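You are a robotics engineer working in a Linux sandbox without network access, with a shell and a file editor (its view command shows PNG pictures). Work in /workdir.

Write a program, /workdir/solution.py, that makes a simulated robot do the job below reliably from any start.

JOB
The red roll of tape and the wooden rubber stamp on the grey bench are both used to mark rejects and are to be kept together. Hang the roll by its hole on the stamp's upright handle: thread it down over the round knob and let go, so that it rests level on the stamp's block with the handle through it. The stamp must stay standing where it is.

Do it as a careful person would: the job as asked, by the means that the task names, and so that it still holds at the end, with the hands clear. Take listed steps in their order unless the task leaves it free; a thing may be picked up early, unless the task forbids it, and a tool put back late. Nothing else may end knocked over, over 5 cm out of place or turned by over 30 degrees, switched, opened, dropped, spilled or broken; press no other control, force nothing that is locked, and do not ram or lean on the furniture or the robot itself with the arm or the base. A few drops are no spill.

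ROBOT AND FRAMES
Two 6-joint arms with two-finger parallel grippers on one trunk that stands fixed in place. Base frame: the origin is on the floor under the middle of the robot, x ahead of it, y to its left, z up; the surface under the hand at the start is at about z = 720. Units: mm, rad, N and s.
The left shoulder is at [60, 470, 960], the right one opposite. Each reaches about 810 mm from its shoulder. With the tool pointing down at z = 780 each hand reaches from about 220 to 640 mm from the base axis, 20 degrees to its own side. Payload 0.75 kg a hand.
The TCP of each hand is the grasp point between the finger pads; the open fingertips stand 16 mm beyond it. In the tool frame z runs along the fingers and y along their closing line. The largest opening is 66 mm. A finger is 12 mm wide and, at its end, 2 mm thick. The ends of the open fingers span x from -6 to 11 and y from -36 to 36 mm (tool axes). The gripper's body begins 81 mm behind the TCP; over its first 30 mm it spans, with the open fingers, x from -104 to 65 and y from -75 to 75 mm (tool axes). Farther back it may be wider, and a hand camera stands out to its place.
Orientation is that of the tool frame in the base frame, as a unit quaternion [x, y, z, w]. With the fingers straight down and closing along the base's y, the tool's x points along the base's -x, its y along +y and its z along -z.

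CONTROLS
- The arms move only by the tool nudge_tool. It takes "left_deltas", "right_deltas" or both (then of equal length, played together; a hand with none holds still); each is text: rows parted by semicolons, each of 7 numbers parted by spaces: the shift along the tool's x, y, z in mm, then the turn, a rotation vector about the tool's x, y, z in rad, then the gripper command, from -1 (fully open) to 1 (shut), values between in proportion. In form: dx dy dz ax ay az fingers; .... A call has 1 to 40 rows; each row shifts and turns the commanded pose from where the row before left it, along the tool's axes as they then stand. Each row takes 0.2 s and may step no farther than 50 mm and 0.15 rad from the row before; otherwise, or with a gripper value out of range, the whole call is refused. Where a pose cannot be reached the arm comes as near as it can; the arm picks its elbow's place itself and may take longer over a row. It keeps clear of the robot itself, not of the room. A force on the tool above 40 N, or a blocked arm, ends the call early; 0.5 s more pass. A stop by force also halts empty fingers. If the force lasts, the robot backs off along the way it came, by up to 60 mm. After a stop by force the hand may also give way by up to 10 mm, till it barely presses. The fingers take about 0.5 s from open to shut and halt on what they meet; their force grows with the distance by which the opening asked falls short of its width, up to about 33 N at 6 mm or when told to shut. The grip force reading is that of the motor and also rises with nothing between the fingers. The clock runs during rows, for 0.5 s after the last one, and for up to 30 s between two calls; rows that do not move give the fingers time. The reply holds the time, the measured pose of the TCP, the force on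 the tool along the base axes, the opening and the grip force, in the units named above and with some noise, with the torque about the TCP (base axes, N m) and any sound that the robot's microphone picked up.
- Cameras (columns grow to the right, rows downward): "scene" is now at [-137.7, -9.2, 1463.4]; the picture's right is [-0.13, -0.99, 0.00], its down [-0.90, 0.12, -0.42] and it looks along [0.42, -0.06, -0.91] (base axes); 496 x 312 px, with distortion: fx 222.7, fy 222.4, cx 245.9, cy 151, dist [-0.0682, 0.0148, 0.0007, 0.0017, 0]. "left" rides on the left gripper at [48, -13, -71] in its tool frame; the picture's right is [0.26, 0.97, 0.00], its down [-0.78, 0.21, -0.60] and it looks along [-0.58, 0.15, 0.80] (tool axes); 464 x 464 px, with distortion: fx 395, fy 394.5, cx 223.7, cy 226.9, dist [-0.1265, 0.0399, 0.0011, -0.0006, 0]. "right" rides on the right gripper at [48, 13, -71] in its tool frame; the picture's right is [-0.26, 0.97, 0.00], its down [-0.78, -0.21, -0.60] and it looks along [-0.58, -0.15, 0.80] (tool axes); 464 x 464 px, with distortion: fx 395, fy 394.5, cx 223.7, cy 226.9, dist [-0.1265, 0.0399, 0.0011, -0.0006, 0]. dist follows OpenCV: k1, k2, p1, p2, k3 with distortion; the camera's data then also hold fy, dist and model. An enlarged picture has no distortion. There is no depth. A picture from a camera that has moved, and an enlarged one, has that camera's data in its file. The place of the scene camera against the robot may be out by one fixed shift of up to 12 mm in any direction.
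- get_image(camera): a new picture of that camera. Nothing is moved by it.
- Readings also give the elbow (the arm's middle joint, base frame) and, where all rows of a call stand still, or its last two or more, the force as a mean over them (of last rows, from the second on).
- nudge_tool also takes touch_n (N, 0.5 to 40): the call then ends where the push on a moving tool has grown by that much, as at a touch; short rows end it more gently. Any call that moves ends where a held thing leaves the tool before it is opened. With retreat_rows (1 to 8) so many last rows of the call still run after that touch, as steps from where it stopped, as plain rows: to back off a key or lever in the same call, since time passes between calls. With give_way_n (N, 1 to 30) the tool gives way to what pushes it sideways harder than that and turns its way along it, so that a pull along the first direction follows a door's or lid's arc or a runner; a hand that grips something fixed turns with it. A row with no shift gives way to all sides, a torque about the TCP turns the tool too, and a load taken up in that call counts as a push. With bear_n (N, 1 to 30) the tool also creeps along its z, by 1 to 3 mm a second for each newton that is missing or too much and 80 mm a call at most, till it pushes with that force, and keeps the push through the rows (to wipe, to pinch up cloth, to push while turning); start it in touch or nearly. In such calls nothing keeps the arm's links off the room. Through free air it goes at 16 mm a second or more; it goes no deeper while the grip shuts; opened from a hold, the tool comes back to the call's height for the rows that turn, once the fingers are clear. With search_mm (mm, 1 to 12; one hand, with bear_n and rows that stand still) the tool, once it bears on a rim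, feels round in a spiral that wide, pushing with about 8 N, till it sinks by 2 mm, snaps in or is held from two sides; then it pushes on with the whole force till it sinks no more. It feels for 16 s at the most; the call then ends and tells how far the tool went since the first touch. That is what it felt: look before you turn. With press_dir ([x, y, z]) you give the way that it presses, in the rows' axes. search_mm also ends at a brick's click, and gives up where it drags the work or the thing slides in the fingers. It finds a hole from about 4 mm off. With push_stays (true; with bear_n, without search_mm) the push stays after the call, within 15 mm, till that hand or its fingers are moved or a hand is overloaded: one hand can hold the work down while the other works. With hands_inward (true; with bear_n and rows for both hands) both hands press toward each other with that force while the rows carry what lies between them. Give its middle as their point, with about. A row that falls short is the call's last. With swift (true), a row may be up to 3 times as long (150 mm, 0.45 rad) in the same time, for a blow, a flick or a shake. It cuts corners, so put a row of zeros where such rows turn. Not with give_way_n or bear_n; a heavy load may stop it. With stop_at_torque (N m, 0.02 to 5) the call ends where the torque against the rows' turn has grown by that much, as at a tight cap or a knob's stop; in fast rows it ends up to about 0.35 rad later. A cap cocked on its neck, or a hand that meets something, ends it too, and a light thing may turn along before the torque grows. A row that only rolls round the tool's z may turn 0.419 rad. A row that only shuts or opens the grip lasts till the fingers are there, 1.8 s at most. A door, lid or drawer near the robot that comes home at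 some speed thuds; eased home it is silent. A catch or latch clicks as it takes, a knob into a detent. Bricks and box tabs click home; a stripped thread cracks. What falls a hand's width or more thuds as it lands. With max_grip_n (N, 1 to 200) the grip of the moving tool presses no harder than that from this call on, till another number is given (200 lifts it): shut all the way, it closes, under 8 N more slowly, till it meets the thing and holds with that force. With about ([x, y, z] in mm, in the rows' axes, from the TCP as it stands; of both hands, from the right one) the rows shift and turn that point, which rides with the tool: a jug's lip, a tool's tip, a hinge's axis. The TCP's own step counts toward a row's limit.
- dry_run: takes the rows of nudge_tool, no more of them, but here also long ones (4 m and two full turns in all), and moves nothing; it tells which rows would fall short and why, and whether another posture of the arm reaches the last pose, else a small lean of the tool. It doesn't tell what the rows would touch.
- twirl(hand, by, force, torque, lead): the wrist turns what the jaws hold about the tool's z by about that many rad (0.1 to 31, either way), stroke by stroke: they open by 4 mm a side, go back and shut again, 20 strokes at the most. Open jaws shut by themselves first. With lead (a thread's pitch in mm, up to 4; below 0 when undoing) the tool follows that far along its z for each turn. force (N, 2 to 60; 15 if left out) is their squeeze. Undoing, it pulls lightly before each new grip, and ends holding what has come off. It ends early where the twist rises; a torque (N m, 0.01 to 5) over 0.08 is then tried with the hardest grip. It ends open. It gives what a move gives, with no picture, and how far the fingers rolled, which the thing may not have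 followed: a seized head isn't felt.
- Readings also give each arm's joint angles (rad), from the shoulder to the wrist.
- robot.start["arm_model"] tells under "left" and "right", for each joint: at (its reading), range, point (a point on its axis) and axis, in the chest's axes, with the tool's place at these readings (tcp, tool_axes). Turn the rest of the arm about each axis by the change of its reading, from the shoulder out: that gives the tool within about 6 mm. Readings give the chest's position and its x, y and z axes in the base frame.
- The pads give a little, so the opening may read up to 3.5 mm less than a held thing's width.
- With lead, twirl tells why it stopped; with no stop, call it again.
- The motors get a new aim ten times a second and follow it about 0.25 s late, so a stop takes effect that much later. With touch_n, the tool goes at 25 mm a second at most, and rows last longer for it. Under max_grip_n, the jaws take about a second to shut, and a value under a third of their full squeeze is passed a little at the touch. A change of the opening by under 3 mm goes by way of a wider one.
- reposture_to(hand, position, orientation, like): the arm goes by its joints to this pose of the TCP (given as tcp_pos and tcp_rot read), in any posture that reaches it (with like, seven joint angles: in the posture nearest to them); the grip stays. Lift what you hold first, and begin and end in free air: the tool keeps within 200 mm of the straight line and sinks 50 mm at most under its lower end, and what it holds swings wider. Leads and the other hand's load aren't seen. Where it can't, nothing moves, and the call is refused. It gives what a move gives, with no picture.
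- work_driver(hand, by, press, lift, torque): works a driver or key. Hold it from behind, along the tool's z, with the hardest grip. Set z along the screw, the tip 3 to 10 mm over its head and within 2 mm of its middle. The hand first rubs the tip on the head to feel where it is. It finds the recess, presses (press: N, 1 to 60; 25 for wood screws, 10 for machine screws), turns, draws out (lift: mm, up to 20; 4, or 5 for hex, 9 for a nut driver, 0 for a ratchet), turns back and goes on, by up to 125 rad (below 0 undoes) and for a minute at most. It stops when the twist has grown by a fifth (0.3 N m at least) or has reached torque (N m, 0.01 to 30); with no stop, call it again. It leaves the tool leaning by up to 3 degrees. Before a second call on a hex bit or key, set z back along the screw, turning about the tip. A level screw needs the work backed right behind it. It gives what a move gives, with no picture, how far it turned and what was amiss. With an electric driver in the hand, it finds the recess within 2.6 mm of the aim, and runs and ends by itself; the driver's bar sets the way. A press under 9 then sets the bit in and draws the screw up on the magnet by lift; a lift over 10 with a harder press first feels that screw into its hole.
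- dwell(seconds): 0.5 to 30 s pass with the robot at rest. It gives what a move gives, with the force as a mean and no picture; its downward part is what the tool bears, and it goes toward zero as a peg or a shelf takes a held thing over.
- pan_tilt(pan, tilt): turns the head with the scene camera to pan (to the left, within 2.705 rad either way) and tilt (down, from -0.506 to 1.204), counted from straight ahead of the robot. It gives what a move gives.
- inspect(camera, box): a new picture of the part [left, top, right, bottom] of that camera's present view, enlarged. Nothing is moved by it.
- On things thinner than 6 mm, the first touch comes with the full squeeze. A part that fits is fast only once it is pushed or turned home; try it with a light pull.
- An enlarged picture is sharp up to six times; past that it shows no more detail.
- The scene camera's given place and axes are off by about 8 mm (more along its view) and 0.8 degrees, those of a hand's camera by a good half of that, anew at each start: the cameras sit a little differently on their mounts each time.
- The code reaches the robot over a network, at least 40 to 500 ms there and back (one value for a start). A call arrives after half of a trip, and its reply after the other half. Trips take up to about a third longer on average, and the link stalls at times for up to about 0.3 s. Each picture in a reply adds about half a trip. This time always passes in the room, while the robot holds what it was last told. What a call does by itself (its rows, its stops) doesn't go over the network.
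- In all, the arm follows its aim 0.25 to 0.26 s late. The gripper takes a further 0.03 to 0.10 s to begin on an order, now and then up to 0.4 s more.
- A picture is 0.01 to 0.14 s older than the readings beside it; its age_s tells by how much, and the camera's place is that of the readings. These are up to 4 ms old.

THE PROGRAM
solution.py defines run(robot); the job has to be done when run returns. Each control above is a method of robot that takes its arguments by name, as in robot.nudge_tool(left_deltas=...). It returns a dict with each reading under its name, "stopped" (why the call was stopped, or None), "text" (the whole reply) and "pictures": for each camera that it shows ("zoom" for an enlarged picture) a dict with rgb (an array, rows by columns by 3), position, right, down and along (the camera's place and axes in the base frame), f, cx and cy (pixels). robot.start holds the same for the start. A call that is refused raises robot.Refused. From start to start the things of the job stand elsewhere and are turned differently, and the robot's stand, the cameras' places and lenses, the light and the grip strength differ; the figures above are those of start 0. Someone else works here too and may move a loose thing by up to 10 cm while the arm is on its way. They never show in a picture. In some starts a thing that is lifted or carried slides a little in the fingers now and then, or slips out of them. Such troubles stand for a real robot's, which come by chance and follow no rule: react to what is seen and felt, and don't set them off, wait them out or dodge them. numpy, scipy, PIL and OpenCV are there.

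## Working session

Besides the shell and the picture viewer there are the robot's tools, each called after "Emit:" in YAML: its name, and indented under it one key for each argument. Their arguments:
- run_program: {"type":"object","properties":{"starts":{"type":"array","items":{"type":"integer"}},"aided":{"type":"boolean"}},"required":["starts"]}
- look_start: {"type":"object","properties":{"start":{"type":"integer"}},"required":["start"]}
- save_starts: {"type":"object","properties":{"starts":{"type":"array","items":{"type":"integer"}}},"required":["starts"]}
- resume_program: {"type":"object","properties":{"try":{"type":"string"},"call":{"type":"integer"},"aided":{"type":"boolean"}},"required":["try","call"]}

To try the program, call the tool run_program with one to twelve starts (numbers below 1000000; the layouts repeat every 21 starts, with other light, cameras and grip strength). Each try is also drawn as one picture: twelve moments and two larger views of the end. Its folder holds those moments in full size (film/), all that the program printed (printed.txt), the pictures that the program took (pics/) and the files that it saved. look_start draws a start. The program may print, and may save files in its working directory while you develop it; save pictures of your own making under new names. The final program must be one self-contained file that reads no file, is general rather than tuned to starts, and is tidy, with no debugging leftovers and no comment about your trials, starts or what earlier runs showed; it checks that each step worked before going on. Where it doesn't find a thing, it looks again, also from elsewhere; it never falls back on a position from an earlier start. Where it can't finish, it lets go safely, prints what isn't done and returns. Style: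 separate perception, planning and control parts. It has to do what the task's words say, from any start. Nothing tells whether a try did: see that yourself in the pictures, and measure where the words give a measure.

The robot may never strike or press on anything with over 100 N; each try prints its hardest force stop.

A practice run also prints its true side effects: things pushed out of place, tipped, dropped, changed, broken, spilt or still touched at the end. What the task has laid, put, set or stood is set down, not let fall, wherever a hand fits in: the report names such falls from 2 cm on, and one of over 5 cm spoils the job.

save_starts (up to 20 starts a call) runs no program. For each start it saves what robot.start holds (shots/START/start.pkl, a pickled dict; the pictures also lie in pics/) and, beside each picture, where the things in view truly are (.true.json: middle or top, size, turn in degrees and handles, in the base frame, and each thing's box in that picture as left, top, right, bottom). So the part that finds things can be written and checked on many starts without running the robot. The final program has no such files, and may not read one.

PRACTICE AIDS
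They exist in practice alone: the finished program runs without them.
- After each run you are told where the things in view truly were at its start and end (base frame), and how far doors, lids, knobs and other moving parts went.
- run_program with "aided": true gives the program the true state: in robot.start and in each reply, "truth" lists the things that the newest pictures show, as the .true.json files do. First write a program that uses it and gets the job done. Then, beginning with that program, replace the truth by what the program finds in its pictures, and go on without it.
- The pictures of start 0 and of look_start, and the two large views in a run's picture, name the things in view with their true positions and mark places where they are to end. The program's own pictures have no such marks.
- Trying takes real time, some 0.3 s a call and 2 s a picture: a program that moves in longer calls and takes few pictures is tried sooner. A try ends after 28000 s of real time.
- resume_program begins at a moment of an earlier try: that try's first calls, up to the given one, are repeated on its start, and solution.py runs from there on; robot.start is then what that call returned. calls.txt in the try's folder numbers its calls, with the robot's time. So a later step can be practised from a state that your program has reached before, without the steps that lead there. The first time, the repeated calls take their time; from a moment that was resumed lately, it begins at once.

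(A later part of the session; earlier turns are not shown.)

Emit:
run_program:
  starts: [110,111,112,113,114,115,116,117,118,119,120,121]

```text
start 110: the program ran to its end; ended at 84 s after 57 calls; force stops 0; side effects: none; picture: runs/022_start110/film.png
truly, at the start (base frame, mm): roll of marking tape middle [237.0, -131.0, 729.0], turned 17.0 degrees; rubber stamp middle [307.0, 89.0, 759.0], turned -119.0 degrees; circuit board middle [509.0, -170.0, 729.0], turned -86.0 degrees; test button middle [492.0, -340.0, 772.0], slid to -0.0 (shut 0.0, open 4.0); lid middle [609.0, 210.0, 930.0], turned -70.0 degrees; flash button middle [492.0, -390.0, 772.0], slid to -0.0 (shut 0.0, open 4.0); hex key middle [584.0, -210.0, 722.0], turned -85.0 degrees; battery pack middle [549.0, -50.0, 731.0], turned -80.0 degrees; small white cup middle [509.0, 50.0, 759.0], turned -90.0 degrees; water bottle middle [609.0, 210.0, 826.0], turned -70.0 degrees; tester lid middle [628.0, -420.0, 800.0], turned to -0.0 degrees (shut 0.0, open 100.0); sprung pin bed middle [630.0, -420.0, 768.0], slid to -0.0 (shut 0.0, open 1.0); aluminium plate middle [499.0, 320.0, 721.0], turned -96.0 degrees; tester lid clamp middle [571.0, -518.0, 817.0], turned to 90.0 degrees (shut 0.0, open 90.0); battery pack middle [679.0, 15.0, 731.0], turned -95.0 degrees
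truly, at the end (base frame, mm): roll of marking tape middle [310.0, 93.0, 746.0], turned -25.0 degrees; rubber stamp middle [306.0, 94.0, 759.0], turned -121.0 degrees; flash button middle [492.0, -390.0, 772.0], slid to -0.0 (shut 0.0, open 4.0); test button middle [492.0, -340.0, 772.0], slid to -0.0 (shut 0.0, open 4.0); inspect button middle [550.0, 470.0, 787.0], slid to -0.0 (shut 0.0, open 4.0); tester lid clamp middle [571.0, -518.0, 817.0], turned to 90.0 degrees (shut 0.0, open 90.0); aluminium plate middle [499.0, 320.0, 721.0], turned -96.0 degrees; lid middle [609.0, 210.0, 930.0], turned -70.0 degrees; engrave button middle [550.0, 550.0, 787.0], slid to -0.0 (shut 0.0, open 4.0); tester lid middle [628.0, -420.0, 800.0], turned to -0.0 degrees (shut 0.0, open 100.0); reset button middle [630.0, 445.0, 787.0], slid to -0.0 (shut 0.0, open 4.0); circuit board middle [509.0, -170.0, 729.0], turned -86.0 degrees; sprung pin bed middle [630.0, -420.0, 768.0], slid to -0.0 (shut 0.0, open 1.0); water bottle middle [609.0, 210.0, 826.0], turned -70.0 degrees; aluminium plate middle [599.0, 340.0, 721.0], turned -82.0 degrees; hex key middle [584.0, -210.0, 722.0], turned -85.0 degrees
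truly, parts that move: test button slides from 0 (shut) to 4 (open) mm: -0 at the start, -0 to -0 on the way, -0 at the end; flash button slides from 0 (shut) to 4 (open) mm: -0 at the start, -0 to -0 on the way, -0 at the end; tester lid turns from 0 (shut) to 100 (open) degrees: -0 at the start, -0 to -0 on the way, -0 at the end; sprung pin bed slides from 0 (shut) to 1 (open) mm: -0 at the start, -0 to -0 on the way, -0 at the end; tester lid clamp turns from 0 (shut) to 90 (open) degrees: 90 at the start, 90 to 90 on the way, 90 at the end; inspect button slides from 0 (shut) to 4 (open) mm: -0 at the start, -0 to -0 on the way, -0 at the end; engrave button slides from 0 (shut) to 4 (open) mm: -0 at the start, -0 to -0 on the way, -0 at the end; reset button slides from 0 (shut) to 4 (open) mm: -0 at the start, -0 to -0 on the way, -0 at the end
Done: the roll rests level on the stamp's block, with the handle through it.

start 111: the program ran to its end; ended at 75 s after 52 calls; force stops 0; side effects: none; picture: runs/022_start111/film.png
truly, at the start (base frame, mm): roll of marking tape middle [387.0, -22.0, 729.0], turned -63.0 degrees; rubber stamp middle [288.0, 145.0, 759.0], turned -72.0 degrees; lid middle [621.0, 260.0, 930.0], turned -70.0 degrees; circuit board middle [521.0, -120.0, 729.0], turned -86.0 degrees; water bottle middle [621.0, 260.0, 826.0], turned -70.0 degrees; test button middle [492.0, -290.0, 772.0], slid to -0.0 (shut 0.0, open 4.0); small white cup middle [521.0, 100.0, 759.0], turned -90.0 degrees; battery pack middle [561.0, 0.0, 731.0], turned -80.0 degrees; aluminium plate middle [511.0, 370.0, 721.0], turned -96.0 degrees; hex key middle [596.0, -160.0, 722.0], turned -85.0 degrees; flash button middle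 [492.0, -340.0, 772.0], slid to -0.0 (shut 0.0, open 4.0); inspect button middle [550.0, 520.0, 787.0], slid to -0.0 (shut 0.0, open 4.0); aluminium plate middle [611.0, 390.0, 721.0], turned -82.0 degrees; reset button middle [630.0, 495.0, 787.0], slid to -0.0 (shut 0.0, open 4.0); engrave button middle [550.0, 600.0, 787.0], slid to -0.0 (shut 0.0, open 4.0); tester lid middle [628.0, -370.0, 800.0], turned to -0.0 degrees (shut 0.0, open 100.0)
truly, at the end (base frame, mm): roll of marking tape middle [290.0, 145.0, 746.0], turned 169.0 degrees; rubber stamp middle [288.0, 145.0, 759.0], turned -72.0 degrees; flash button middle [492.0, -340.0, 772.0], slid to -0.0 (shut 0.0, open 4.0); test button middle [492.0, -290.0, 772.0], slid to -0.0 (shut 0.0, open 4.0); tester lid clamp middle [571.0, -468.0, 817.0], turned to 90.0 degrees (shut 0.0, open 90.0); lid middle [621.0, 260.0, 930.0], turned -70.0 degrees; aluminium plate middle [511.0, 370.0, 721.0], turned -96.0 degrees; tester lid middle [628.0, -370.0, 800.0], turned to -0.0 degrees (shut 0.0, open 100.0); water bottle middle [621.0, 260.0, 826.0], turned -70.0 degrees; sprung pin bed middle [630.0, -370.0, 768.0], slid to -0.0 (shut 0.0, open 1.0); reset button middle [630.0, 495.0, 787.0], slid to -0.0 (shut 0.0, open 4.0); aluminium plate middle [611.0, 390.0, 721.0], turned -82.0 degrees; small white cup middle [521.0, 100.0, 759.0], turned -90.0 degrees; circuit board middle [521.0, -120.0, 729.0], turned -86.0 degrees; hex key middle [596.0, -160.0, 722.0], turned -85.0 degrees; main switch middle [550.0, 700.0, 791.0], turned to 0.0 degrees (shut 0.0, open 90.0)
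truly, parts that move: test button slides from 0 (shut) to 4 (open) mm: -0 at the start, -0 to -0 on the way, -0 at the end; flash button slides from 0 (shut) to 4 (open) mm: -0 at the start, -0 to -0 on the way, -0 at the end; inspect button slides from 0 (shut) to 4 (open) mm: -0 at the start, -0 to -0 on the way, -0 at the end; reset button slides from 0 (shut) to 4 (open) mm: -0 at the start, -0 to -0 on the way, -0 at the end; engrave button slides from 0 (shut) to 4 (open) mm: -0 at the start, -0 to -0 on the way, -0 at the end; tester lid turns from 0 (shut) to 100 (open) degrees: -0 at the start, -0 to -0 on the way, -0 at the end; main switch turns from 0 (shut) to 90 (open) degrees: 0 at the start, 0 to 0 on the way, 0 at the end; tester lid clamp turns from 0 (shut) to 90 (open) degrees: 90 at the start, 90 to 90 on the way, 90 at the end
Done: the roll rests level on the stamp's block, with the handle through it.

start 112: the program ran to its end; ended at 73 s after 52 calls; force stops 0; side effects: none; picture: runs/022_start112/film.png
truly, at the start (base frame, mm): roll of marking tape middle [317.0, -187.0, 729.0], turned 126.0 degrees; rubber stamp middle [273.0, 80.0, 759.0], turned 1.0 degrees; lid middle [538.0, 210.0, 930.0], turned -70.0 degrees; small white cup middle [438.0, 50.0, 759.0], turned -90.0 degrees; water bottle middle [538.0, 210.0, 826.0], turned -70.0 degrees; battery pack middle [478.0, -50.0, 731.0], turned -80.0 degrees; aluminium plate middle [428.0, 320.0, 721.0], turned -96.0 degrees; circuit board middle [438.0, -170.0, 729.0], turned -86.0 degrees; battery pack middle [608.0, 15.0, 731.0], turned -95.0 degrees; test button middle [492.0, -340.0, 772.0], slid to -0.0 (shut 0.0, open 4.0); hex key middle [513.0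, -210.0, 722.0], turned -85.0 degrees; aluminium plate middle [528.0, 340.0, 721.0], turned -82.0 degrees; flash button middle [492.0, -390.0, 772.0], slid to -0.0 (shut 0.0, open 4.0); circuit board middle [678.0, 100.0, 729.0], turned 3.0 degrees
truly, at the end (base frame, mm): roll of marking tape middle [275.0, 77.0, 746.0], turned -174.0 degrees; rubber stamp middle [273.0, 80.0, 759.0], turned 1.0 degrees; flash button middle [492.0, -390.0, 772.0], slid to -0.0 (shut 0.0, open 4.0); test button middle [492.0, -340.0, 772.0], slid to -0.0 (shut 0.0, open 4.0); lid middle [538.0, 210.0, 930.0], turned -70.0 degrees; aluminium plate middle [428.0, 320.0, 721.0], turned -96.0 degrees; inspect button middle [550.0, 470.0, 787.0], slid to -0.0 (shut 0.0, open 4.0); water bottle middle [538.0, 210.0, 826.0], turned -70.0 degrees; tester lid clamp middle [571.0, -518.0, 817.0], turned to 90.0 degrees (shut 0.0, open 90.0); aluminium plate middle [528.0, 340.0, 721.0], turned -82.0 degrees; engrave button middle [550.0, 550.0, 787.0], slid to -0.0 (shut 0.0, open 4.0); circuit board middle [438.0, -170.0, 729.0], turned -86.0 degrees; hex key middle [513.0, -210.0, 722.0], turned -85.0 degrees; tester lid middle [628.0, -420.0, 800.0], turned to -0.0 degrees (shut 0.0, open 100.0); reset button middle [630.0, 445.0, 787.0], slid to -0.0 (shut 0.0, open 4.0); sprung pin bed middle [630.0, -420.0, 768.0], slid to -0.0 (shut 0.0, open 1.0)
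truly, parts that move: test button slides from 0 (shut) to 4 (open) mm: -0 at the start, -0 to -0 on the way, -0 at the end; flash button slides from 0 (shut) to 4 (open) mm: -0 at the start, -0 to -0 on the way, -0 at the end; inspect button slides from 0 (shut) to 4 (open) mm: -0 at the start, -0 to -0 on the way, -0 at the end; engrave button slides from 0 (shut) to 4 (open) mm: -0 at the start, -0 to -0 on the way, -0 at the end; reset button slides from 0 (shut) to 4 (open) mm: -0 at the start, -0 to -0 on the way, -0 at the end; main switch turns from 0 (shut) to 90 (open) degrees: 0 at the start, 0 to 0 on the way, 0 at the end; tester lid clamp turns from 0 (shut) to 90 (open) degrees: 90 at the start, 90 to 90 on the way, 90 at the end; tester lid turns from 0 (shut) to 100 (open) degrees: -0 at the start, -0 to -0 on the way, -0 at the end
Done: the roll rests level on the stamp's block, with the handle through it.

start 113: the program ran to its end; ended at 134 s after 87 calls; force stops 0; side effects: none; picture: runs/022_start113/film.png
truly, at the start (base frame, mm): roll of marking tape middle [248.0, -205.0, 729.0], turned -162.0 degrees; rubber stamp middle [333.0, 123.0, 759.0], turned 61.0 degrees; lid middle [543.0, 210.0, 930.0], turned -70.0 degrees; small white cup middle [443.0, 50.0, 759.0], turned -90.0 degrees; water bottle middle [543.0, 210.0, 826.0], turned -70.0 degrees; circuit board middle [443.0, -170.0, 729.0], turned -86.0 degrees; test button middle [492.0, -340.0, 772.0], slid to -0.0 (shut 0.0, open 4.0); battery pack middle [483.0, -50.0, 731.0], turned -80.0 degrees; flash button middle [492.0, -390.0, 772.0], slid to -0.0 (shut 0.0, open 4.0); hex key middle [518.0, -210.0, 722.0], turned -85.0 degrees; aluminium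 plate middle [433.0, 320.0, 721.0], turned -96.0 degrees; battery pack middle [613.0, 15.0, 731.0], turned -95.0 degrees; tester lid middle [628.0, -420.0, 800.0], turned to -0.0 degrees (shut 0.0, open 100.0); aluminium plate middle [533.0, 340.0, 721.0], turned -82.0 degrees; tester lid clamp middle [571.0, -518.0, 817.0], turned to 90.0 degrees (shut 0.0, open 90.0); sprung pin bed middle [630.0, -420.0, 768.0], slid to -0.0 (shut 0.0, open 1.0)
truly, at the end (base frame, mm): roll of marking tape middle [332.0, 121.0, 746.0], turned 46.0 degrees; rubber stamp middle [333.0, 123.0, 759.0], turned 61.0 degrees; lid middle [543.0, 210.0, 930.0], turned -70.0 degrees; flash button middle [492.0, -390.0, 772.0], slid to -0.0 (shut 0.0, open 4.0); test button middle [492.0, -340.0, 772.0], slid to -0.0 (shut 0.0, open 4.0); aluminium plate middle [433.0, 320.0, 721.0], turned -96.0 degrees; inspect button middle [550.0, 470.0, 787.0], slid to -0.0 (shut 0.0, open 4.0); water bottle middle [543.0, 210.0, 826.0], turned -70.0 degrees; tester lid clamp middle [571.0, -518.0, 817.0], turned to 90.0 degrees (shut 0.0, open 90.0); aluminium plate middle [533.0, 340.0, 721.0], turned -82.0 degrees; engrave button middle [550.0, 550.0, 787.0], slid to -0.0 (shut 0.0, open 4.0); circuit board middle [443.0, -170.0, 729.0], turned -86.0 degrees; tester lid middle [628.0, -420.0, 800.0], turned to -0.0 degrees (shut 0.0, open 100.0); hex key middle [518.0, -210.0, 722.0], turned -85.0 degrees; reset button middle [630.0, 445.0, 787.0], slid to -0.0 (shut 0.0, open 4.0); sprung pin bed middle [630.0, -420.0, 768.0], slid to -0.0 (shut 0.0, open 1.0)
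truly, parts that move: test button slides from 0 (shut) to 4 (open) mm: -0 at the start, -0 to -0 on the way, -0 at the end; flash button slides from 0 (shut) to 4 (open) mm: -0 at the start, -0 to -0 on the way, -0 at the end; tester lid turns from 0 (shut) to 100 (open) degrees: -0 at the start, -0 to -0 on the way, -0 at the end; tester lid clamp turns from 0 (shut) to 90 (open) degrees: 90 at the start, 90 to 90 on the way, 90 at the end; sprung pin bed slides from 0 (shut) to 1 (open) mm: -0 at the start, -0 to -0 on the way, -0 at the end; inspect button slides from 0 (shut) to 4 (open) mm: -0 at the start, -0 to -0 on the way, -0 at the end; engrave button slides from 0 (shut) to 4 (open) mm: -0 at the start, -0 to -0 on the way, -0 at the end; reset button slides from 0 (shut) to 4 (open) mm: -0 at the start, -0 to -0 on the way, -0 at the end
Done: the roll rests level on the stamp's block, with the handle through it.

start 114: the program ran to its end; ended at 120 s after 87 calls; force stops 0; side effects: none; picture: runs/022_start114/film.png
truly, at the start (base frame, mm): roll of marking tape middle [303.0, -152.0, 729.0], turned -114.0 degrees; rubber stamp middle [404.0, 98.0, 759.0], turned 49.0 degrees; small white cup middle [572.0, 50.0, 759.0], turned -90.0 degrees; water bottle middle [672.0, 210.0, 826.0], turned -70.0 degrees; battery pack middle [612.0, -50.0, 731.0], turned -80.0 degrees; aluminium plate middle [562.0, 320.0, 721.0], turned -96.0 degrees; test button middle [542.0, -340.0, 772.0], slid to -0.0 (shut 0.0, open 4.0); circuit board middle [572.0, -170.0, 729.0], turned -86.0 degrees
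truly, at the end (base frame, mm): roll of marking tape middle [402.0, 98.0, 746.0], turned -107.0 degrees; rubber stamp middle [404.0, 98.0, 759.0], turned 49.0 degrees; flash button middle [542.0, -390.0, 772.0], slid to -0.0 (shut 0.0, open 4.0); test button middle [542.0, -340.0, 772.0], slid to -0.0 (shut 0.0, open 4.0); inspect button middle [600.0, 470.0, 787.0], slid to -0.0 (shut 0.0, open 4.0); aluminium plate middle [562.0, 320.0, 721.0], turned -96.0 degrees; tester lid clamp middle [621.0, -518.0, 817.0], turned to 90.0 degrees (shut 0.0, open 90.0); lid middle [672.0, 210.0, 930.0], turned -70.0 degrees; tester lid middle [678.0, -420.0, 800.0], turned to -0.0 degrees (shut 0.0, open 100.0); circuit board middle [572.0, -170.0, 729.0], turned -86.0 degrees; reset button middle [680.0, 445.0, 787.0], slid to -0.0 (shut 0.0, open 4.0); sprung pin bed middle [680.0, -420.0, 768.0], slid to -0.0 (shut 0.0, open 1.0); water bottle middle [672.0, 210.0, 826.0], turned -70.0 degrees; aluminium plate middle [662.0, 340.0, 721.0], turned -82.0 degrees; main switch middle [600.0, 650.0, 791.0], turned to 0.0 degrees (shut 0.0, open 90.0); hex key middle [647.0, -210.0, 722.0], turned -85.0 degrees
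truly, parts that move: test button slides from 0 (shut) to 4 (open) mm: -0 at the start, -0 to -0 on the way, -0 at the end; inspect button slides from 0 (shut) to 4 (open) mm: -0 at the start, -0 to -0 on the way, -0 at the end; engrave button slides from 0 (shut) to 4 (open) mm: -0 at the start, -0 to -0 on the way, -0 at the end; main switch turns from 0 (shut) to 90 (open) degrees: 0 at the start, 0 to 0 on the way, 0 at the end; flash button slides from 0 (shut) to 4 (open) mm: -0 at the start, -0 to -0 on the way, -0 at the end; tester lid clamp turns from 0 (shut) to 90 (open) degrees: 90 at the start, 90 to 90 on the way, 90 at the end; tester lid turns from 0 (shut) to 100 (open) degrees: -0 at the start, -0 to -0 on the way, -0 at the end; sprung pin bed slides from 0 (shut) to 1 (open) mm: -0 at the start, -0 to -0 on the way, -0 at the end
Done: the roll rests level on the stamp's block, with the handle through it.

start 115: the program ran to its end; ended at 174 s after 103 calls; force stops 0; side effects: none; picture: runs/022_start115/film.png
truly, at the start (base frame, mm): roll of marking tape middle [329.0, -176.0, 729.0], turned 140.0 degrees; rubber stamp middle [273.0, 81.0, 759.0], turned -124.0 degrees; test button middle [492.0, -290.0, 772.0], slid to -0.0 (shut 0.0, open 4.0); flash button middle [492.0, -340.0, 772.0], slid to -0.0 (shut 0.0, open 4.0); small white cup middle [522.0, 100.0, 759.0], turned -90.0 degrees; tester lid clamp middle [571.0, -468.0, 817.0], turned to 90.0 degrees (shut 0.0, open 90.0); circuit board middle [522.0, -120.0, 729.0], turned -86.0 degrees; tester lid middle [628.0, -370.0, 800.0], turned to -0.0 degrees (shut 0.0, open 100.0); lid middle [622.0, 260.0, 930.0], turned -70.0 degrees; sprung pin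 bed middle [630.0, -370.0, 768.0], slid to -0.0 (shut 0.0, open 1.0); hex key middle [597.0, -160.0, 722.0], turned -85.0 degrees; battery pack middle [562.0, 0.0, 731.0], turned -80.0 degrees; water bottle middle [622.0, 260.0, 826.0], turned -70.0 degrees
truly, at the end (base frame, mm): roll of marking tape middle [274.0, 81.0, 746.0], turned -25.0 degrees; rubber stamp middle [273.0, 81.0, 759.0], turned -124.0 degrees; flash button middle [492.0, -340.0, 772.0], slid to -0.0 (shut 0.0, open 4.0); test button middle [492.0, -290.0, 772.0], slid to -0.0 (shut 0.0, open 4.0); tester lid clamp middle [571.0, -468.0, 817.0], turned to 90.0 degrees (shut 0.0, open 90.0); lid middle [622.0, 260.0, 930.0], turned -70.0 degrees; aluminium plate middle [512.0, 370.0, 721.0], turned -96.0 degrees; tester lid middle [628.0, -370.0, 800.0], turned to -0.0 degrees (shut 0.0, open 100.0); water bottle middle [622.0, 260.0, 826.0], turned -70.0 degrees; sprung pin bed middle [630.0, -370.0, 768.0], slid to -0.0 (shut 0.0, open 1.0); reset button middle [630.0, 495.0, 787.0], slid to -0.0 (shut 0.0, open 4.0); aluminium plate middle [612.0, 390.0, 721.0], turned -82.0 degrees; circuit board middle [522.0, -120.0, 729.0], turned -86.0 degrees; small white cup middle [522.0, 100.0, 759.0], turned -90.0 degrees; hex key middle [597.0, -160.0, 722.0], turned -85.0 degrees; main switch middle [550.0, 700.0, 791.0], turned to 0.0 degrees (shut 0.0, open 90.0)
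truly, parts that move: test button slides from 0 (shut) to 4 (open) mm: -0 at the start, -0 to -0 on the way, -0 at the end; flash button slides from 0 (shut) to 4 (open) mm: -0 at the start, -0 to -0 on the way, -0 at the end; tester lid clamp turns from 0 (shut) to 90 (open) degrees: 90 at the start, 90 to 90 on the way, 90 at the end; tester lid turns from 0 (shut) to 100 (open) degrees: -0 at the start, -0 to -0 on the way, -0 at the end; sprung pin bed slides from 0 (shut) to 1 (open) mm: -0 at the start, -0 to -0 on the way, -0 at the end; inspect button slides from 0 (shut) to 4 (open) mm: -0 at the start, -0 to -0 on the way, -0 at the end; reset button slides from 0 (shut) to 4 (open) mm: -0 at the start, -0 to -0 on the way, -0 at the end; main switch turns from 0 (shut) to 90 (open) degrees: 0 at the start, 0 to 0 on the way, 0 at the end
Setback: the roll has slid too far in the fingers.
Done: the roll rests level on the stamp's block, with the handle through it.

start 116: the program ran to its end; ended at 199 s after 116 calls; force stops 0; side effects: none; picture: runs/022_start116/film.png
truly, at the start (base frame, mm): roll of marking tape middle [316.0, -133.0, 729.0], turned -179.0 degrees; rubber stamp middle [435.0, 118.0, 759.0], turned -178.0 degrees; lid middle [657.0, 160.0, 930.0], turned -70.0 degrees; aluminium plate middle [547.0, 270.0, 721.0], turned -96.0 degrees; water bottle middle [657.0, 160.0, 826.0], turned -70.0 degrees; small white cup middle [557.0, 0.0, 759.0], turned -90.0 degrees; circuit board middle [557.0, -220.0, 729.0], turned -86.0 degrees; battery pack middle [597.0, -100.0, 731.0], turned -80.0 degrees; inspect button middle [600.0, 420.0, 787.0], slid to -0.0 (shut 0.0, open 4.0); aluminium plate middle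 [647.0, 290.0, 721.0], turned -82.0 degrees; test button middle [542.0, -390.0, 772.0], slid to -0.0 (shut 0.0, open 4.0); hex key middle [632.0, -260.0, 722.0], turned -85.0 degrees; reset button middle [680.0, 395.0, 787.0], slid to -0.0 (shut 0.0, open 4.0); engrave button middle [600.0, 500.0, 787.0], slid to -0.0 (shut 0.0, open 4.0)
truly, at the end (base frame, mm): roll of marking tape middle [437.0, 123.0, 746.0], turned 128.0 degrees; rubber stamp middle [436.0, 116.0, 759.0], turned -177.0 degrees; test button middle [542.0, -390.0, 772.0], slid to -0.0 (shut 0.0, open 4.0); flash button middle [542.0, -440.0, 772.0], slid to -0.0 (shut 0.0, open 4.0); inspect button middle [600.0, 420.0, 787.0], slid to -0.0 (shut 0.0, open 4.0); aluminium plate middle [547.0, 270.0, 721.0], turned -96.0 degrees; circuit board middle [557.0, -220.0, 729.0], turned -86.0 degrees; tester lid clamp middle [621.0, -568.0, 817.0], turned to 90.0 degrees (shut 0.0, open 90.0); lid middle [657.0, 160.0, 930.0], turned -70.0 degrees; main switch middle [600.0, 600.0, 791.0], turned to 0.0 degrees (shut 0.0, open 90.0); reset button middle [680.0, 395.0, 787.0], slid to -0.0 (shut 0.0, open 4.0); tester lid middle [678.0, -470.0, 800.0], turned to -0.0 degrees (shut 0.0, open 100.0); hex key middle [632.0, -260.0, 722.0], turned -85.0 degrees; aluminium plate middle [647.0, 290.0, 721.0], turned -82.0 degrees; sprung pin bed middle [680.0, -470.0, 768.0], slid to -0.0 (shut 0.0, open 1.0); water bottle middle [657.0, 160.0, 826.0], turned -70.0 degrees
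truly, parts that move: inspect button slides from 0 (shut) to 4 (open) mm: -0 at the start, -0 to -0 on the way, -0 at the end; test button slides from 0 (shut) to 4 (open) mm: -0 at the start, -0 to -0 on the way, -0 at the end; reset button slides from 0 (shut) to 4 (open) mm: -0 at the start, -0 to -0 on the way, -0 at the end; engrave button slides from 0 (shut) to 4 (open) mm: -0 at the start, -0 to -0 on the way, -0 at the end; main switch turns from 0 (shut) to 90 (open) degrees: 0 at the start, 0 to 0 on the way, 0 at the end; tester lid clamp turns from 0 (shut) to 90 (open) degrees: 90 at the start, 90 to 90 on the way, 90 at the end; tester lid turns from 0 (shut) to 100 (open) degrees: -0 at the start, -0 to -0 on the way, -0 at the end; sprung pin bed slides from 0 (shut) to 1 (open) mm: -0 at the start, -0 to -0 on the way, -0 at the end
Setback: the roll has moved.
Done: the roll rests level on the stamp's block, with the handle through it.

start 117: the program ran to its end; ended at 83 s after 58 calls; force stops 0; side effects: none; picture: runs/022_start117/film.png
truly, at the start (base frame, mm): roll of marking tape middle [267.0, -228.0, 729.0], turned -167.0 degrees; rubber stamp middle [330.0, 3.0, 759.0], turned 143.0 degrees; small white cup middle [454.0, 0.0, 759.0], turned -90.0 degrees; lid middle [554.0, 160.0, 930.0], turned -70.0 degrees; battery pack middle [494.0, -100.0, 731.0], turned -80.0 degrees; water bottle middle [554.0, 160.0, 826.0], turned -70.0 degrees; circuit board middle [454.0, -220.0, 729.0], turned -86.0 degrees; battery pack middle [624.0, -35.0, 731.0], turned -95.0 degrees; test button middle [442.0, -390.0, 772.0], slid to -0.0 (shut 0.0, open 4.0); aluminium plate middle [444.0, 270.0, 721.0], turned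 -96.0 degrees; flash button middle [442.0, -440.0, 772.0], slid to -0.0 (shut 0.0, open 4.0); hex key middle [529.0, -260.0, 722.0], turned -85.0 degrees; circuit board middle [694.0, 50.0, 729.0], turned 3.0 degrees; aluminium plate middle [544.0, 290.0, 721.0], turned -82.0 degrees; kitchen scale tare button middle [678.0, 185.0, 739.0], slid to -0.0 (shut 0.0, open 2.0)
truly, at the end (base frame, mm): roll of marking tape middle [332.0, 2.0, 746.0], turned 95.0 degrees; rubber stamp middle [330.0, 3.0, 759.0], turned 143.0 degrees; test button middle [442.0, -390.0, 772.0], slid to -0.0 (shut 0.0, open 4.0); flash button middle [442.0, -440.0, 772.0], slid to -0.0 (shut 0.0, open 4.0); inspect button middle [500.0, 420.0, 787.0], slid to -0.0 (shut 0.0, open 4.0); engrave button middle [500.0, 500.0, 787.0], slid to -0.0 (shut 0.0, open 4.0); aluminium plate middle [444.0, 270.0, 721.0], turned -96.0 degrees; lid middle [554.0, 160.0, 930.0], turned -70.0 degrees; reset button middle [580.0, 395.0, 787.0], slid to -0.0 (shut 0.0, open 4.0); circuit board middle [454.0, -220.0, 729.0], turned -86.0 degrees; tester lid clamp middle [521.0, -568.0, 817.0], turned to 90.0 degrees (shut 0.0, open 90.0); tester lid middle [578.0, -470.0, 800.0], turned to -0.0 degrees (shut 0.0, open 100.0); main switch middle [500.0, 600.0, 791.0], turned to 0.0 degrees (shut 0.0, open 90.0); hex key middle [529.0, -260.0, 722.0], turned -85.0 degrees; sprung pin bed middle [580.0, -470.0, 768.0], slid to -0.0 (shut 0.0, open 1.0); aluminium plate middle [544.0, 290.0, 721.0], turned -82.0 degrees
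truly, parts that move: test button slides from 0 (shut) to 4 (open) mm: -0 at the start, -0 to -0 on the way, -0 at the end; flash button slides from 0 (shut) to 4 (open) mm: -0 at the start, -0 to -0 on the way, -0 at the end; kitchen scale tare button slides from 0 (shut) to 2 (open) mm: -0 at the start, -0 to -0 on the way, -0 at the end; tester lid clamp turns from 0 (shut) to 90 (open) degrees: 90 at the start, 90 to 90 on the way, 90 at the end; tester lid turns from 0 (shut) to 100 (open) degrees: -0 at the start, -0 to -0 on the way, -0 at the end; sprung pin bed slides from 0 (shut) to 1 (open) mm: -0 at the start, -0 to -0 on the way, -0 at the end; inspect button slides from 0 (shut) to 4 (open) mm: -0 at the start, -0 to -0 on the way, -0 at the end; engrave button slides from 0 (shut) to 4 (open) mm: -0 at the start, -0 to -0 on the way, -0 at the end
Done: the roll rests level on the stamp's block, with the handle through it.

start 118: the program ran to its end; ended at 73 s after 52 calls; force stops 0; side effects: none; picture: runs/022_start118/film.png
truly, at the start (base frame, mm): roll of marking tape middle [461.0, -80.0, 729.0], turned 158.0 degrees; rubber stamp middle [414.0, 83.0, 759.0], turned 24.0 degrees; lid middle [768.0, 260.0, 930.0], turned -70.0 degrees; small white cup middle [668.0, 100.0, 759.0], turned -90.0 degrees; test button middle [642.0, -290.0, 772.0], slid to -0.0 (shut 0.0, open 4.0); circuit board middle [668.0, -120.0, 729.0], turned -86.0 degrees
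truly, at the end (base frame, mm): roll of marking tape middle [411.0, 82.0, 746.0], turned -144.0 degrees; rubber stamp middle [414.0, 83.0, 759.0], turned 24.0 degrees; flash button middle [642.0, -340.0, 772.0], slid to -0.0 (shut 0.0, open 4.0); test button middle [642.0, -290.0, 772.0], slid to -0.0 (shut 0.0, open 4.0); aluminium plate middle [658.0, 370.0, 721.0], turned -96.0 degrees; tester lid clamp middle [721.0, -468.0, 817.0], turned to 90.0 degrees (shut 0.0, open 90.0); inspect button middle [700.0, 520.0, 787.0], slid to -0.0 (shut 0.0, open 4.0)
truly, parts that move: test button slides from 0 (shut) to 4 (open) mm: -0 at the start, -0 to -0 on the way, -0 at the end; inspect button slides from 0 (shut) to 4 (open) mm: -0 at the start, -0 to -0 on the way, -0 at the end; flash button slides from 0 (shut) to 4 (open) mm: -0 at the start, -0 to -0 on the way, -0 at the end; tester lid clamp turns from 0 (shut) to 90 (open) degrees: 90 at the start, 90 to 90 on the way, 90 at the end; tester lid turns from 0 (shut) to 100 (open) degrees: -0 at the start, -0 to -0 on the way, -0 at the end; sprung pin bed slides from 0 (shut) to 1 (open) mm: -0 at the start, -0 to -0 on the way, -0 at the end
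Done: the roll rests level on the stamp's block, with the handle through it.

start 119: the program ran to its end; ended at 74 s after 58 calls; force stops 0; side effects: none; picture: runs/022_start119/film.png
truly, at the start (base frame, mm): roll of marking tape middle [337.0, -162.0, 729.0], turned 35.0 degrees; rubber stamp middle [381.0, -19.0, 759.0], turned 48.0 degrees; lid middle [615.0, 160.0, 930.0], turned -70.0 degrees; small white cup middle [515.0, 0.0, 759.0], turned -90.0 degrees; water bottle middle [615.0, 160.0, 826.0], turned -70.0 degrees; battery pack middle [555.0, -100.0, 731.0], turned -80.0 degrees; test button middle [492.0, -390.0, 772.0], slid to -0.0 (shut 0.0, open 4.0); circuit board middle [515.0, -220.0, 729.0], turned -86.0 degrees; aluminium plate middle [505.0, 270.0, 721.0], turned -96.0 degrees; flash button middle [492.0, -440.0, 772.0], slid to -0.0 (shut 0.0, open 4.0); hex key middle [590.0, -260.0, 722.0], turned -85.0 degrees; battery pack middle [685.0, -35.0, 731.0], turned -95.0 degrees
truly, at the end (base frame, mm): roll of marking tape middle [385.0, -21.0, 746.0], turned 151.0 degrees; rubber stamp middle [381.0, -19.0, 759.0], turned 48.0 degrees; test button middle [492.0, -390.0, 772.0], slid to -0.0 (shut 0.0, open 4.0); flash button middle [492.0, -440.0, 772.0], slid to -0.0 (shut 0.0, open 4.0); inspect button middle [550.0, 420.0, 787.0], slid to -0.0 (shut 0.0, open 4.0); aluminium plate middle [505.0, 270.0, 721.0], turned -96.0 degrees; circuit board middle [515.0, -220.0, 729.0], turned -86.0 degrees; tester lid clamp middle [571.0, -568.0, 817.0], turned to 90.0 degrees (shut 0.0, open 90.0); reset button middle [630.0, 395.0, 787.0], slid to -0.0 (shut 0.0, open 4.0); main switch middle [550.0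, 600.0, 791.0], turned to 0.0 degrees (shut 0.0, open 90.0); lid middle [615.0, 160.0, 930.0], turned -70.0 degrees; tester lid middle [628.0, -470.0, 800.0], turned to -0.0 degrees (shut 0.0, open 100.0); hex key middle [590.0, -260.0, 722.0], turned -85.0 degrees; sprung pin bed middle [630.0, -470.0, 768.0], slid to -0.0 (shut 0.0, open 1.0); aluminium plate middle [605.0, 290.0, 721.0], turned -82.0 degrees; water bottle middle [615.0, 160.0, 826.0], turned -70.0 degrees
truly, parts that move: test button slides from 0 (shut) to 4 (open) mm: -0 at the start, -0 to -0 on the way, -0 at the end; flash button slides from 0 (shut) to 4 (open) mm: -0 at the start, -0 to -0 on the way, -0 at the end; inspect button slides from 0 (shut) to 4 (open) mm: -0 at the start, -0 to -0 on the way, -0 at the end; reset button slides from 0 (shut) to 4 (open) mm: -0 at the start, -0 to -0 on the way, -0 at the end; tester lid clamp turns from 0 (shut) to 90 (open) degrees: 90 at the start, 90 to 90 on the way, 90 at the end; tester lid turns from 0 (shut) to 100 (open) degrees: -0 at the start, -0 to -0 on the way, -0 at the end; sprung pin bed slides from 0 (shut) to 1 (open) mm: -0 at the start, -0 to -0 on the way, -0 at the end; main switch turns from 0 (shut) to 90 (open) degrees: 0 at the start, 0 to 0 on the way, 0 at the end
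Done: the roll rests level on the stamp's block, with the handle through it.

start 120: the program ran to its end; ended at 92 s after 52 calls; force stops 0; side effects: none; picture: runs/022_start120/film.png
truly, at the start (base frame, mm): roll of marking tape middle [287.0, -55.0, 729.0], turned -22.0 degrees; rubber stamp middle [397.0, 187.0, 759.0], turned 63.0 degrees; lid middle [603.0, 210.0, 930.0], turned -70.0 degrees; water bottle middle [603.0, 210.0, 826.0], turned -70.0 degrees; aluminium plate middle [493.0, 320.0, 721.0], turned -96.0 degrees; small white cup middle [503.0, 50.0, 759.0], turned -90.0 degrees; aluminium plate middle [593.0, 340.0, 721.0], turned -82.0 degrees; battery pack middle [543.0, -50.0, 731.0], turned -80.0 degrees; circuit board middle [503.0, -170.0, 729.0], turned -86.0 degrees; inspect button middle [600.0, 470.0, 787.0], slid to -0.0 (shut 0.0, open 4.0)
truly, at the end (base frame, mm): roll of marking tape middle [396.0, 185.0, 746.0], turned 175.0 degrees; rubber stamp middle [397.0, 187.0, 759.0], turned 63.0 degrees; flash button middle [542.0, -390.0, 772.0], slid to -0.0 (shut 0.0, open 4.0); test button middle [542.0, -340.0, 772.0], slid to -0.0 (shut 0.0, open 4.0); aluminium plate middle [493.0, 320.0, 721.0], turned -96.0 degrees; lid middle [603.0, 210.0, 930.0], turned -70.0 degrees; inspect button middle [600.0, 470.0, 787.0], slid to -0.0 (shut 0.0, open 4.0); water bottle middle [603.0, 210.0, 826.0], turned -70.0 degrees; tester lid clamp middle [621.0, -518.0, 817.0], turned to 90.0 degrees (shut 0.0, open 90.0); circuit board middle [503.0, -170.0, 729.0], turned -86.0 degrees; aluminium plate middle [593.0, 340.0, 721.0], turned -82.0 degrees; hex key middle [578.0, -210.0, 722.0], turned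 -85.0 degrees; tester lid middle [678.0, -420.0, 800.0], turned to -0.0 degrees (shut 0.0, open 100.0); reset button middle [680.0, 445.0, 787.0], slid to -0.0 (shut 0.0, open 4.0); sprung pin bed middle [680.0, -420.0, 768.0], slid to -0.0 (shut 0.0, open 1.0); small white cup middle [503.0, 50.0, 759.0], turned -90.0 degrees
truly, parts that move: inspect button slides from 0 (shut) to 4 (open) mm: -0 at the start, -0 to -0 on the way, -0 at the end; engrave button slides from 0 (shut) to 4 (open) mm: -0 at the start, -0 to -0 on the way, -0 at the end; reset button slides from 0 (shut) to 4 (open) mm: -0 at the start, -0 to -0 on the way, -0 at the end; main switch turns from 0 (shut) to 90 (open) degrees: 0 at the start, 0 to 0 on the way, 0 at the end; flash button slides from 0 (shut) to 4 (open) mm: -0 at the start, -0 to -0 on the way, -0 at the end; test button slides from 0 (shut) to 4 (open) mm: -0 at the start, -0 to -0 on the way, -0 at the end; tester lid turns from 0 (shut) to 100 (open) degrees: -0 at the start, -0 to -0 on the way, -0 at the end; sprung pin bed slides from 0 (shut) to 1 (open) mm: -0 at the start, -0 to -0 on the way, -0 at the end
Done: the roll rests level on the stamp's block, with the handle through it.

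start 121: the program ran to its end; ended at 136 s after 87 calls; force stops 0; side effects: none; picture: runs/022_start121/film.png
truly, at the start (base frame, mm): roll of marking tape middle [334.0, -87.0, 729.0], turned 16.0 degrees; rubber stamp middle [350.0, 140.0, 759.0], turned -36.0 degrees; circuit board middle [569.0, -170.0, 729.0], turned -86.0 degrees; test button middle [542.0, -340.0, 772.0], slid to -0.0 (shut 0.0, open 4.0); small white cup middle [569.0, 50.0, 759.0], turned -90.0 degrees; battery pack middle [609.0, -50.0, 731.0], turned -80.0 degrees; lid middle [669.0, 210.0, 930.0], turned -70.0 degrees; flash button middle [542.0, -390.0, 772.0], slid to -0.0 (shut 0.0, open 4.0)
truly, at the end (base frame, mm): roll of marking tape middle [353.0, 142.0, 746.0], turned -52.0 degrees; rubber stamp middle [350.0, 140.0, 759.0], turned -37.0 degrees; flash button middle [542.0, -390.0, 772.0], slid to -0.0 (shut 0.0, open 4.0); test button middle [542.0, -340.0, 772.0], slid to -0.0 (shut 0.0, open 4.0); inspect button middle [600.0, 470.0, 787.0], slid to -0.0 (shut 0.0, open 4.0); aluminium plate middle [559.0, 320.0, 721.0], turned -96.0 degrees; tester lid clamp middle [621.0, -518.0, 817.0], turned to 90.0 degrees (shut 0.0, open 90.0); lid middle [669.0, 210.0, 930.0], turned -70.0 degrees; tester lid middle [678.0, -420.0, 800.0], turned to -0.0 degrees (shut 0.0, open 100.0); reset button middle [680.0, 445.0, 787.0], slid to -0.0 (shut 0.0, open 4.0); circuit board middle [569.0, -170.0, 729.0], turned -86.0 degrees; water bottle middle [669.0, 210.0, 826.0], turned -70.0 degrees; sprung pin bed middle [680.0, -420.0, 768.0], slid to -0.0 (shut 0.0, open 1.0); aluminium plate middle [659.0, 340.0, 721.0], turned -82.0 degrees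; hex key middle [644.0, -210.0, 722.0], turned -85.0 degrees
truly, parts that move: test button slides from 0 (shut) to 4 (open) mm: -0 at the start, -0 to -0 on the way, -0 at the end; flash button slides from 0 (shut) to 4 (open) mm: -0 at the start, -0 to -0 on the way, -0 at the end; engrave button slides from 0 (shut) to 4 (open) mm: -0 at the start, -0 to -0 on the way, -0 at the end; main switch turns from 0 (shut) to 90 (open) degrees: 0 at the start, 0 to 0 on the way, 0 at the end; tester lid clamp turns from 0 (shut) to 90 (open) degrees: 90 at the start, 90 to 90 on the way, 90 at the end; tester lid turns from 0 (shut) to 100 (open) degrees: -0 at the start, -0 to -0 on the way, -0 at the end; sprung pin bed slides from 0 (shut) to 1 (open) mm: -0 at the start, -0 to -0 on the way, -0 at the end; inspect button slides from 0 (shut) to 4 (open) mm: -0 at the start, -0 to -0 on the way, -0 at the end
Done: the roll rests level on the stamp's block, with the handle through it.
```

```bash
cd /workdir; ls runs | tail -20; wc -l solution.py; ls runs/022_start110
```

```text
021_start39
021_start40
021_start41
021_start42
021_start43
021_start44
021_start45
021_start46
022_start110
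022_start111
022_start112
022_start113
022_start114
022_start115
022_start116
022_start117
022_start118
022_start119
022_start120
022_start121
1169 solution.py
calls.txt
film
film.png
pics
printed.txt
solution.py
```

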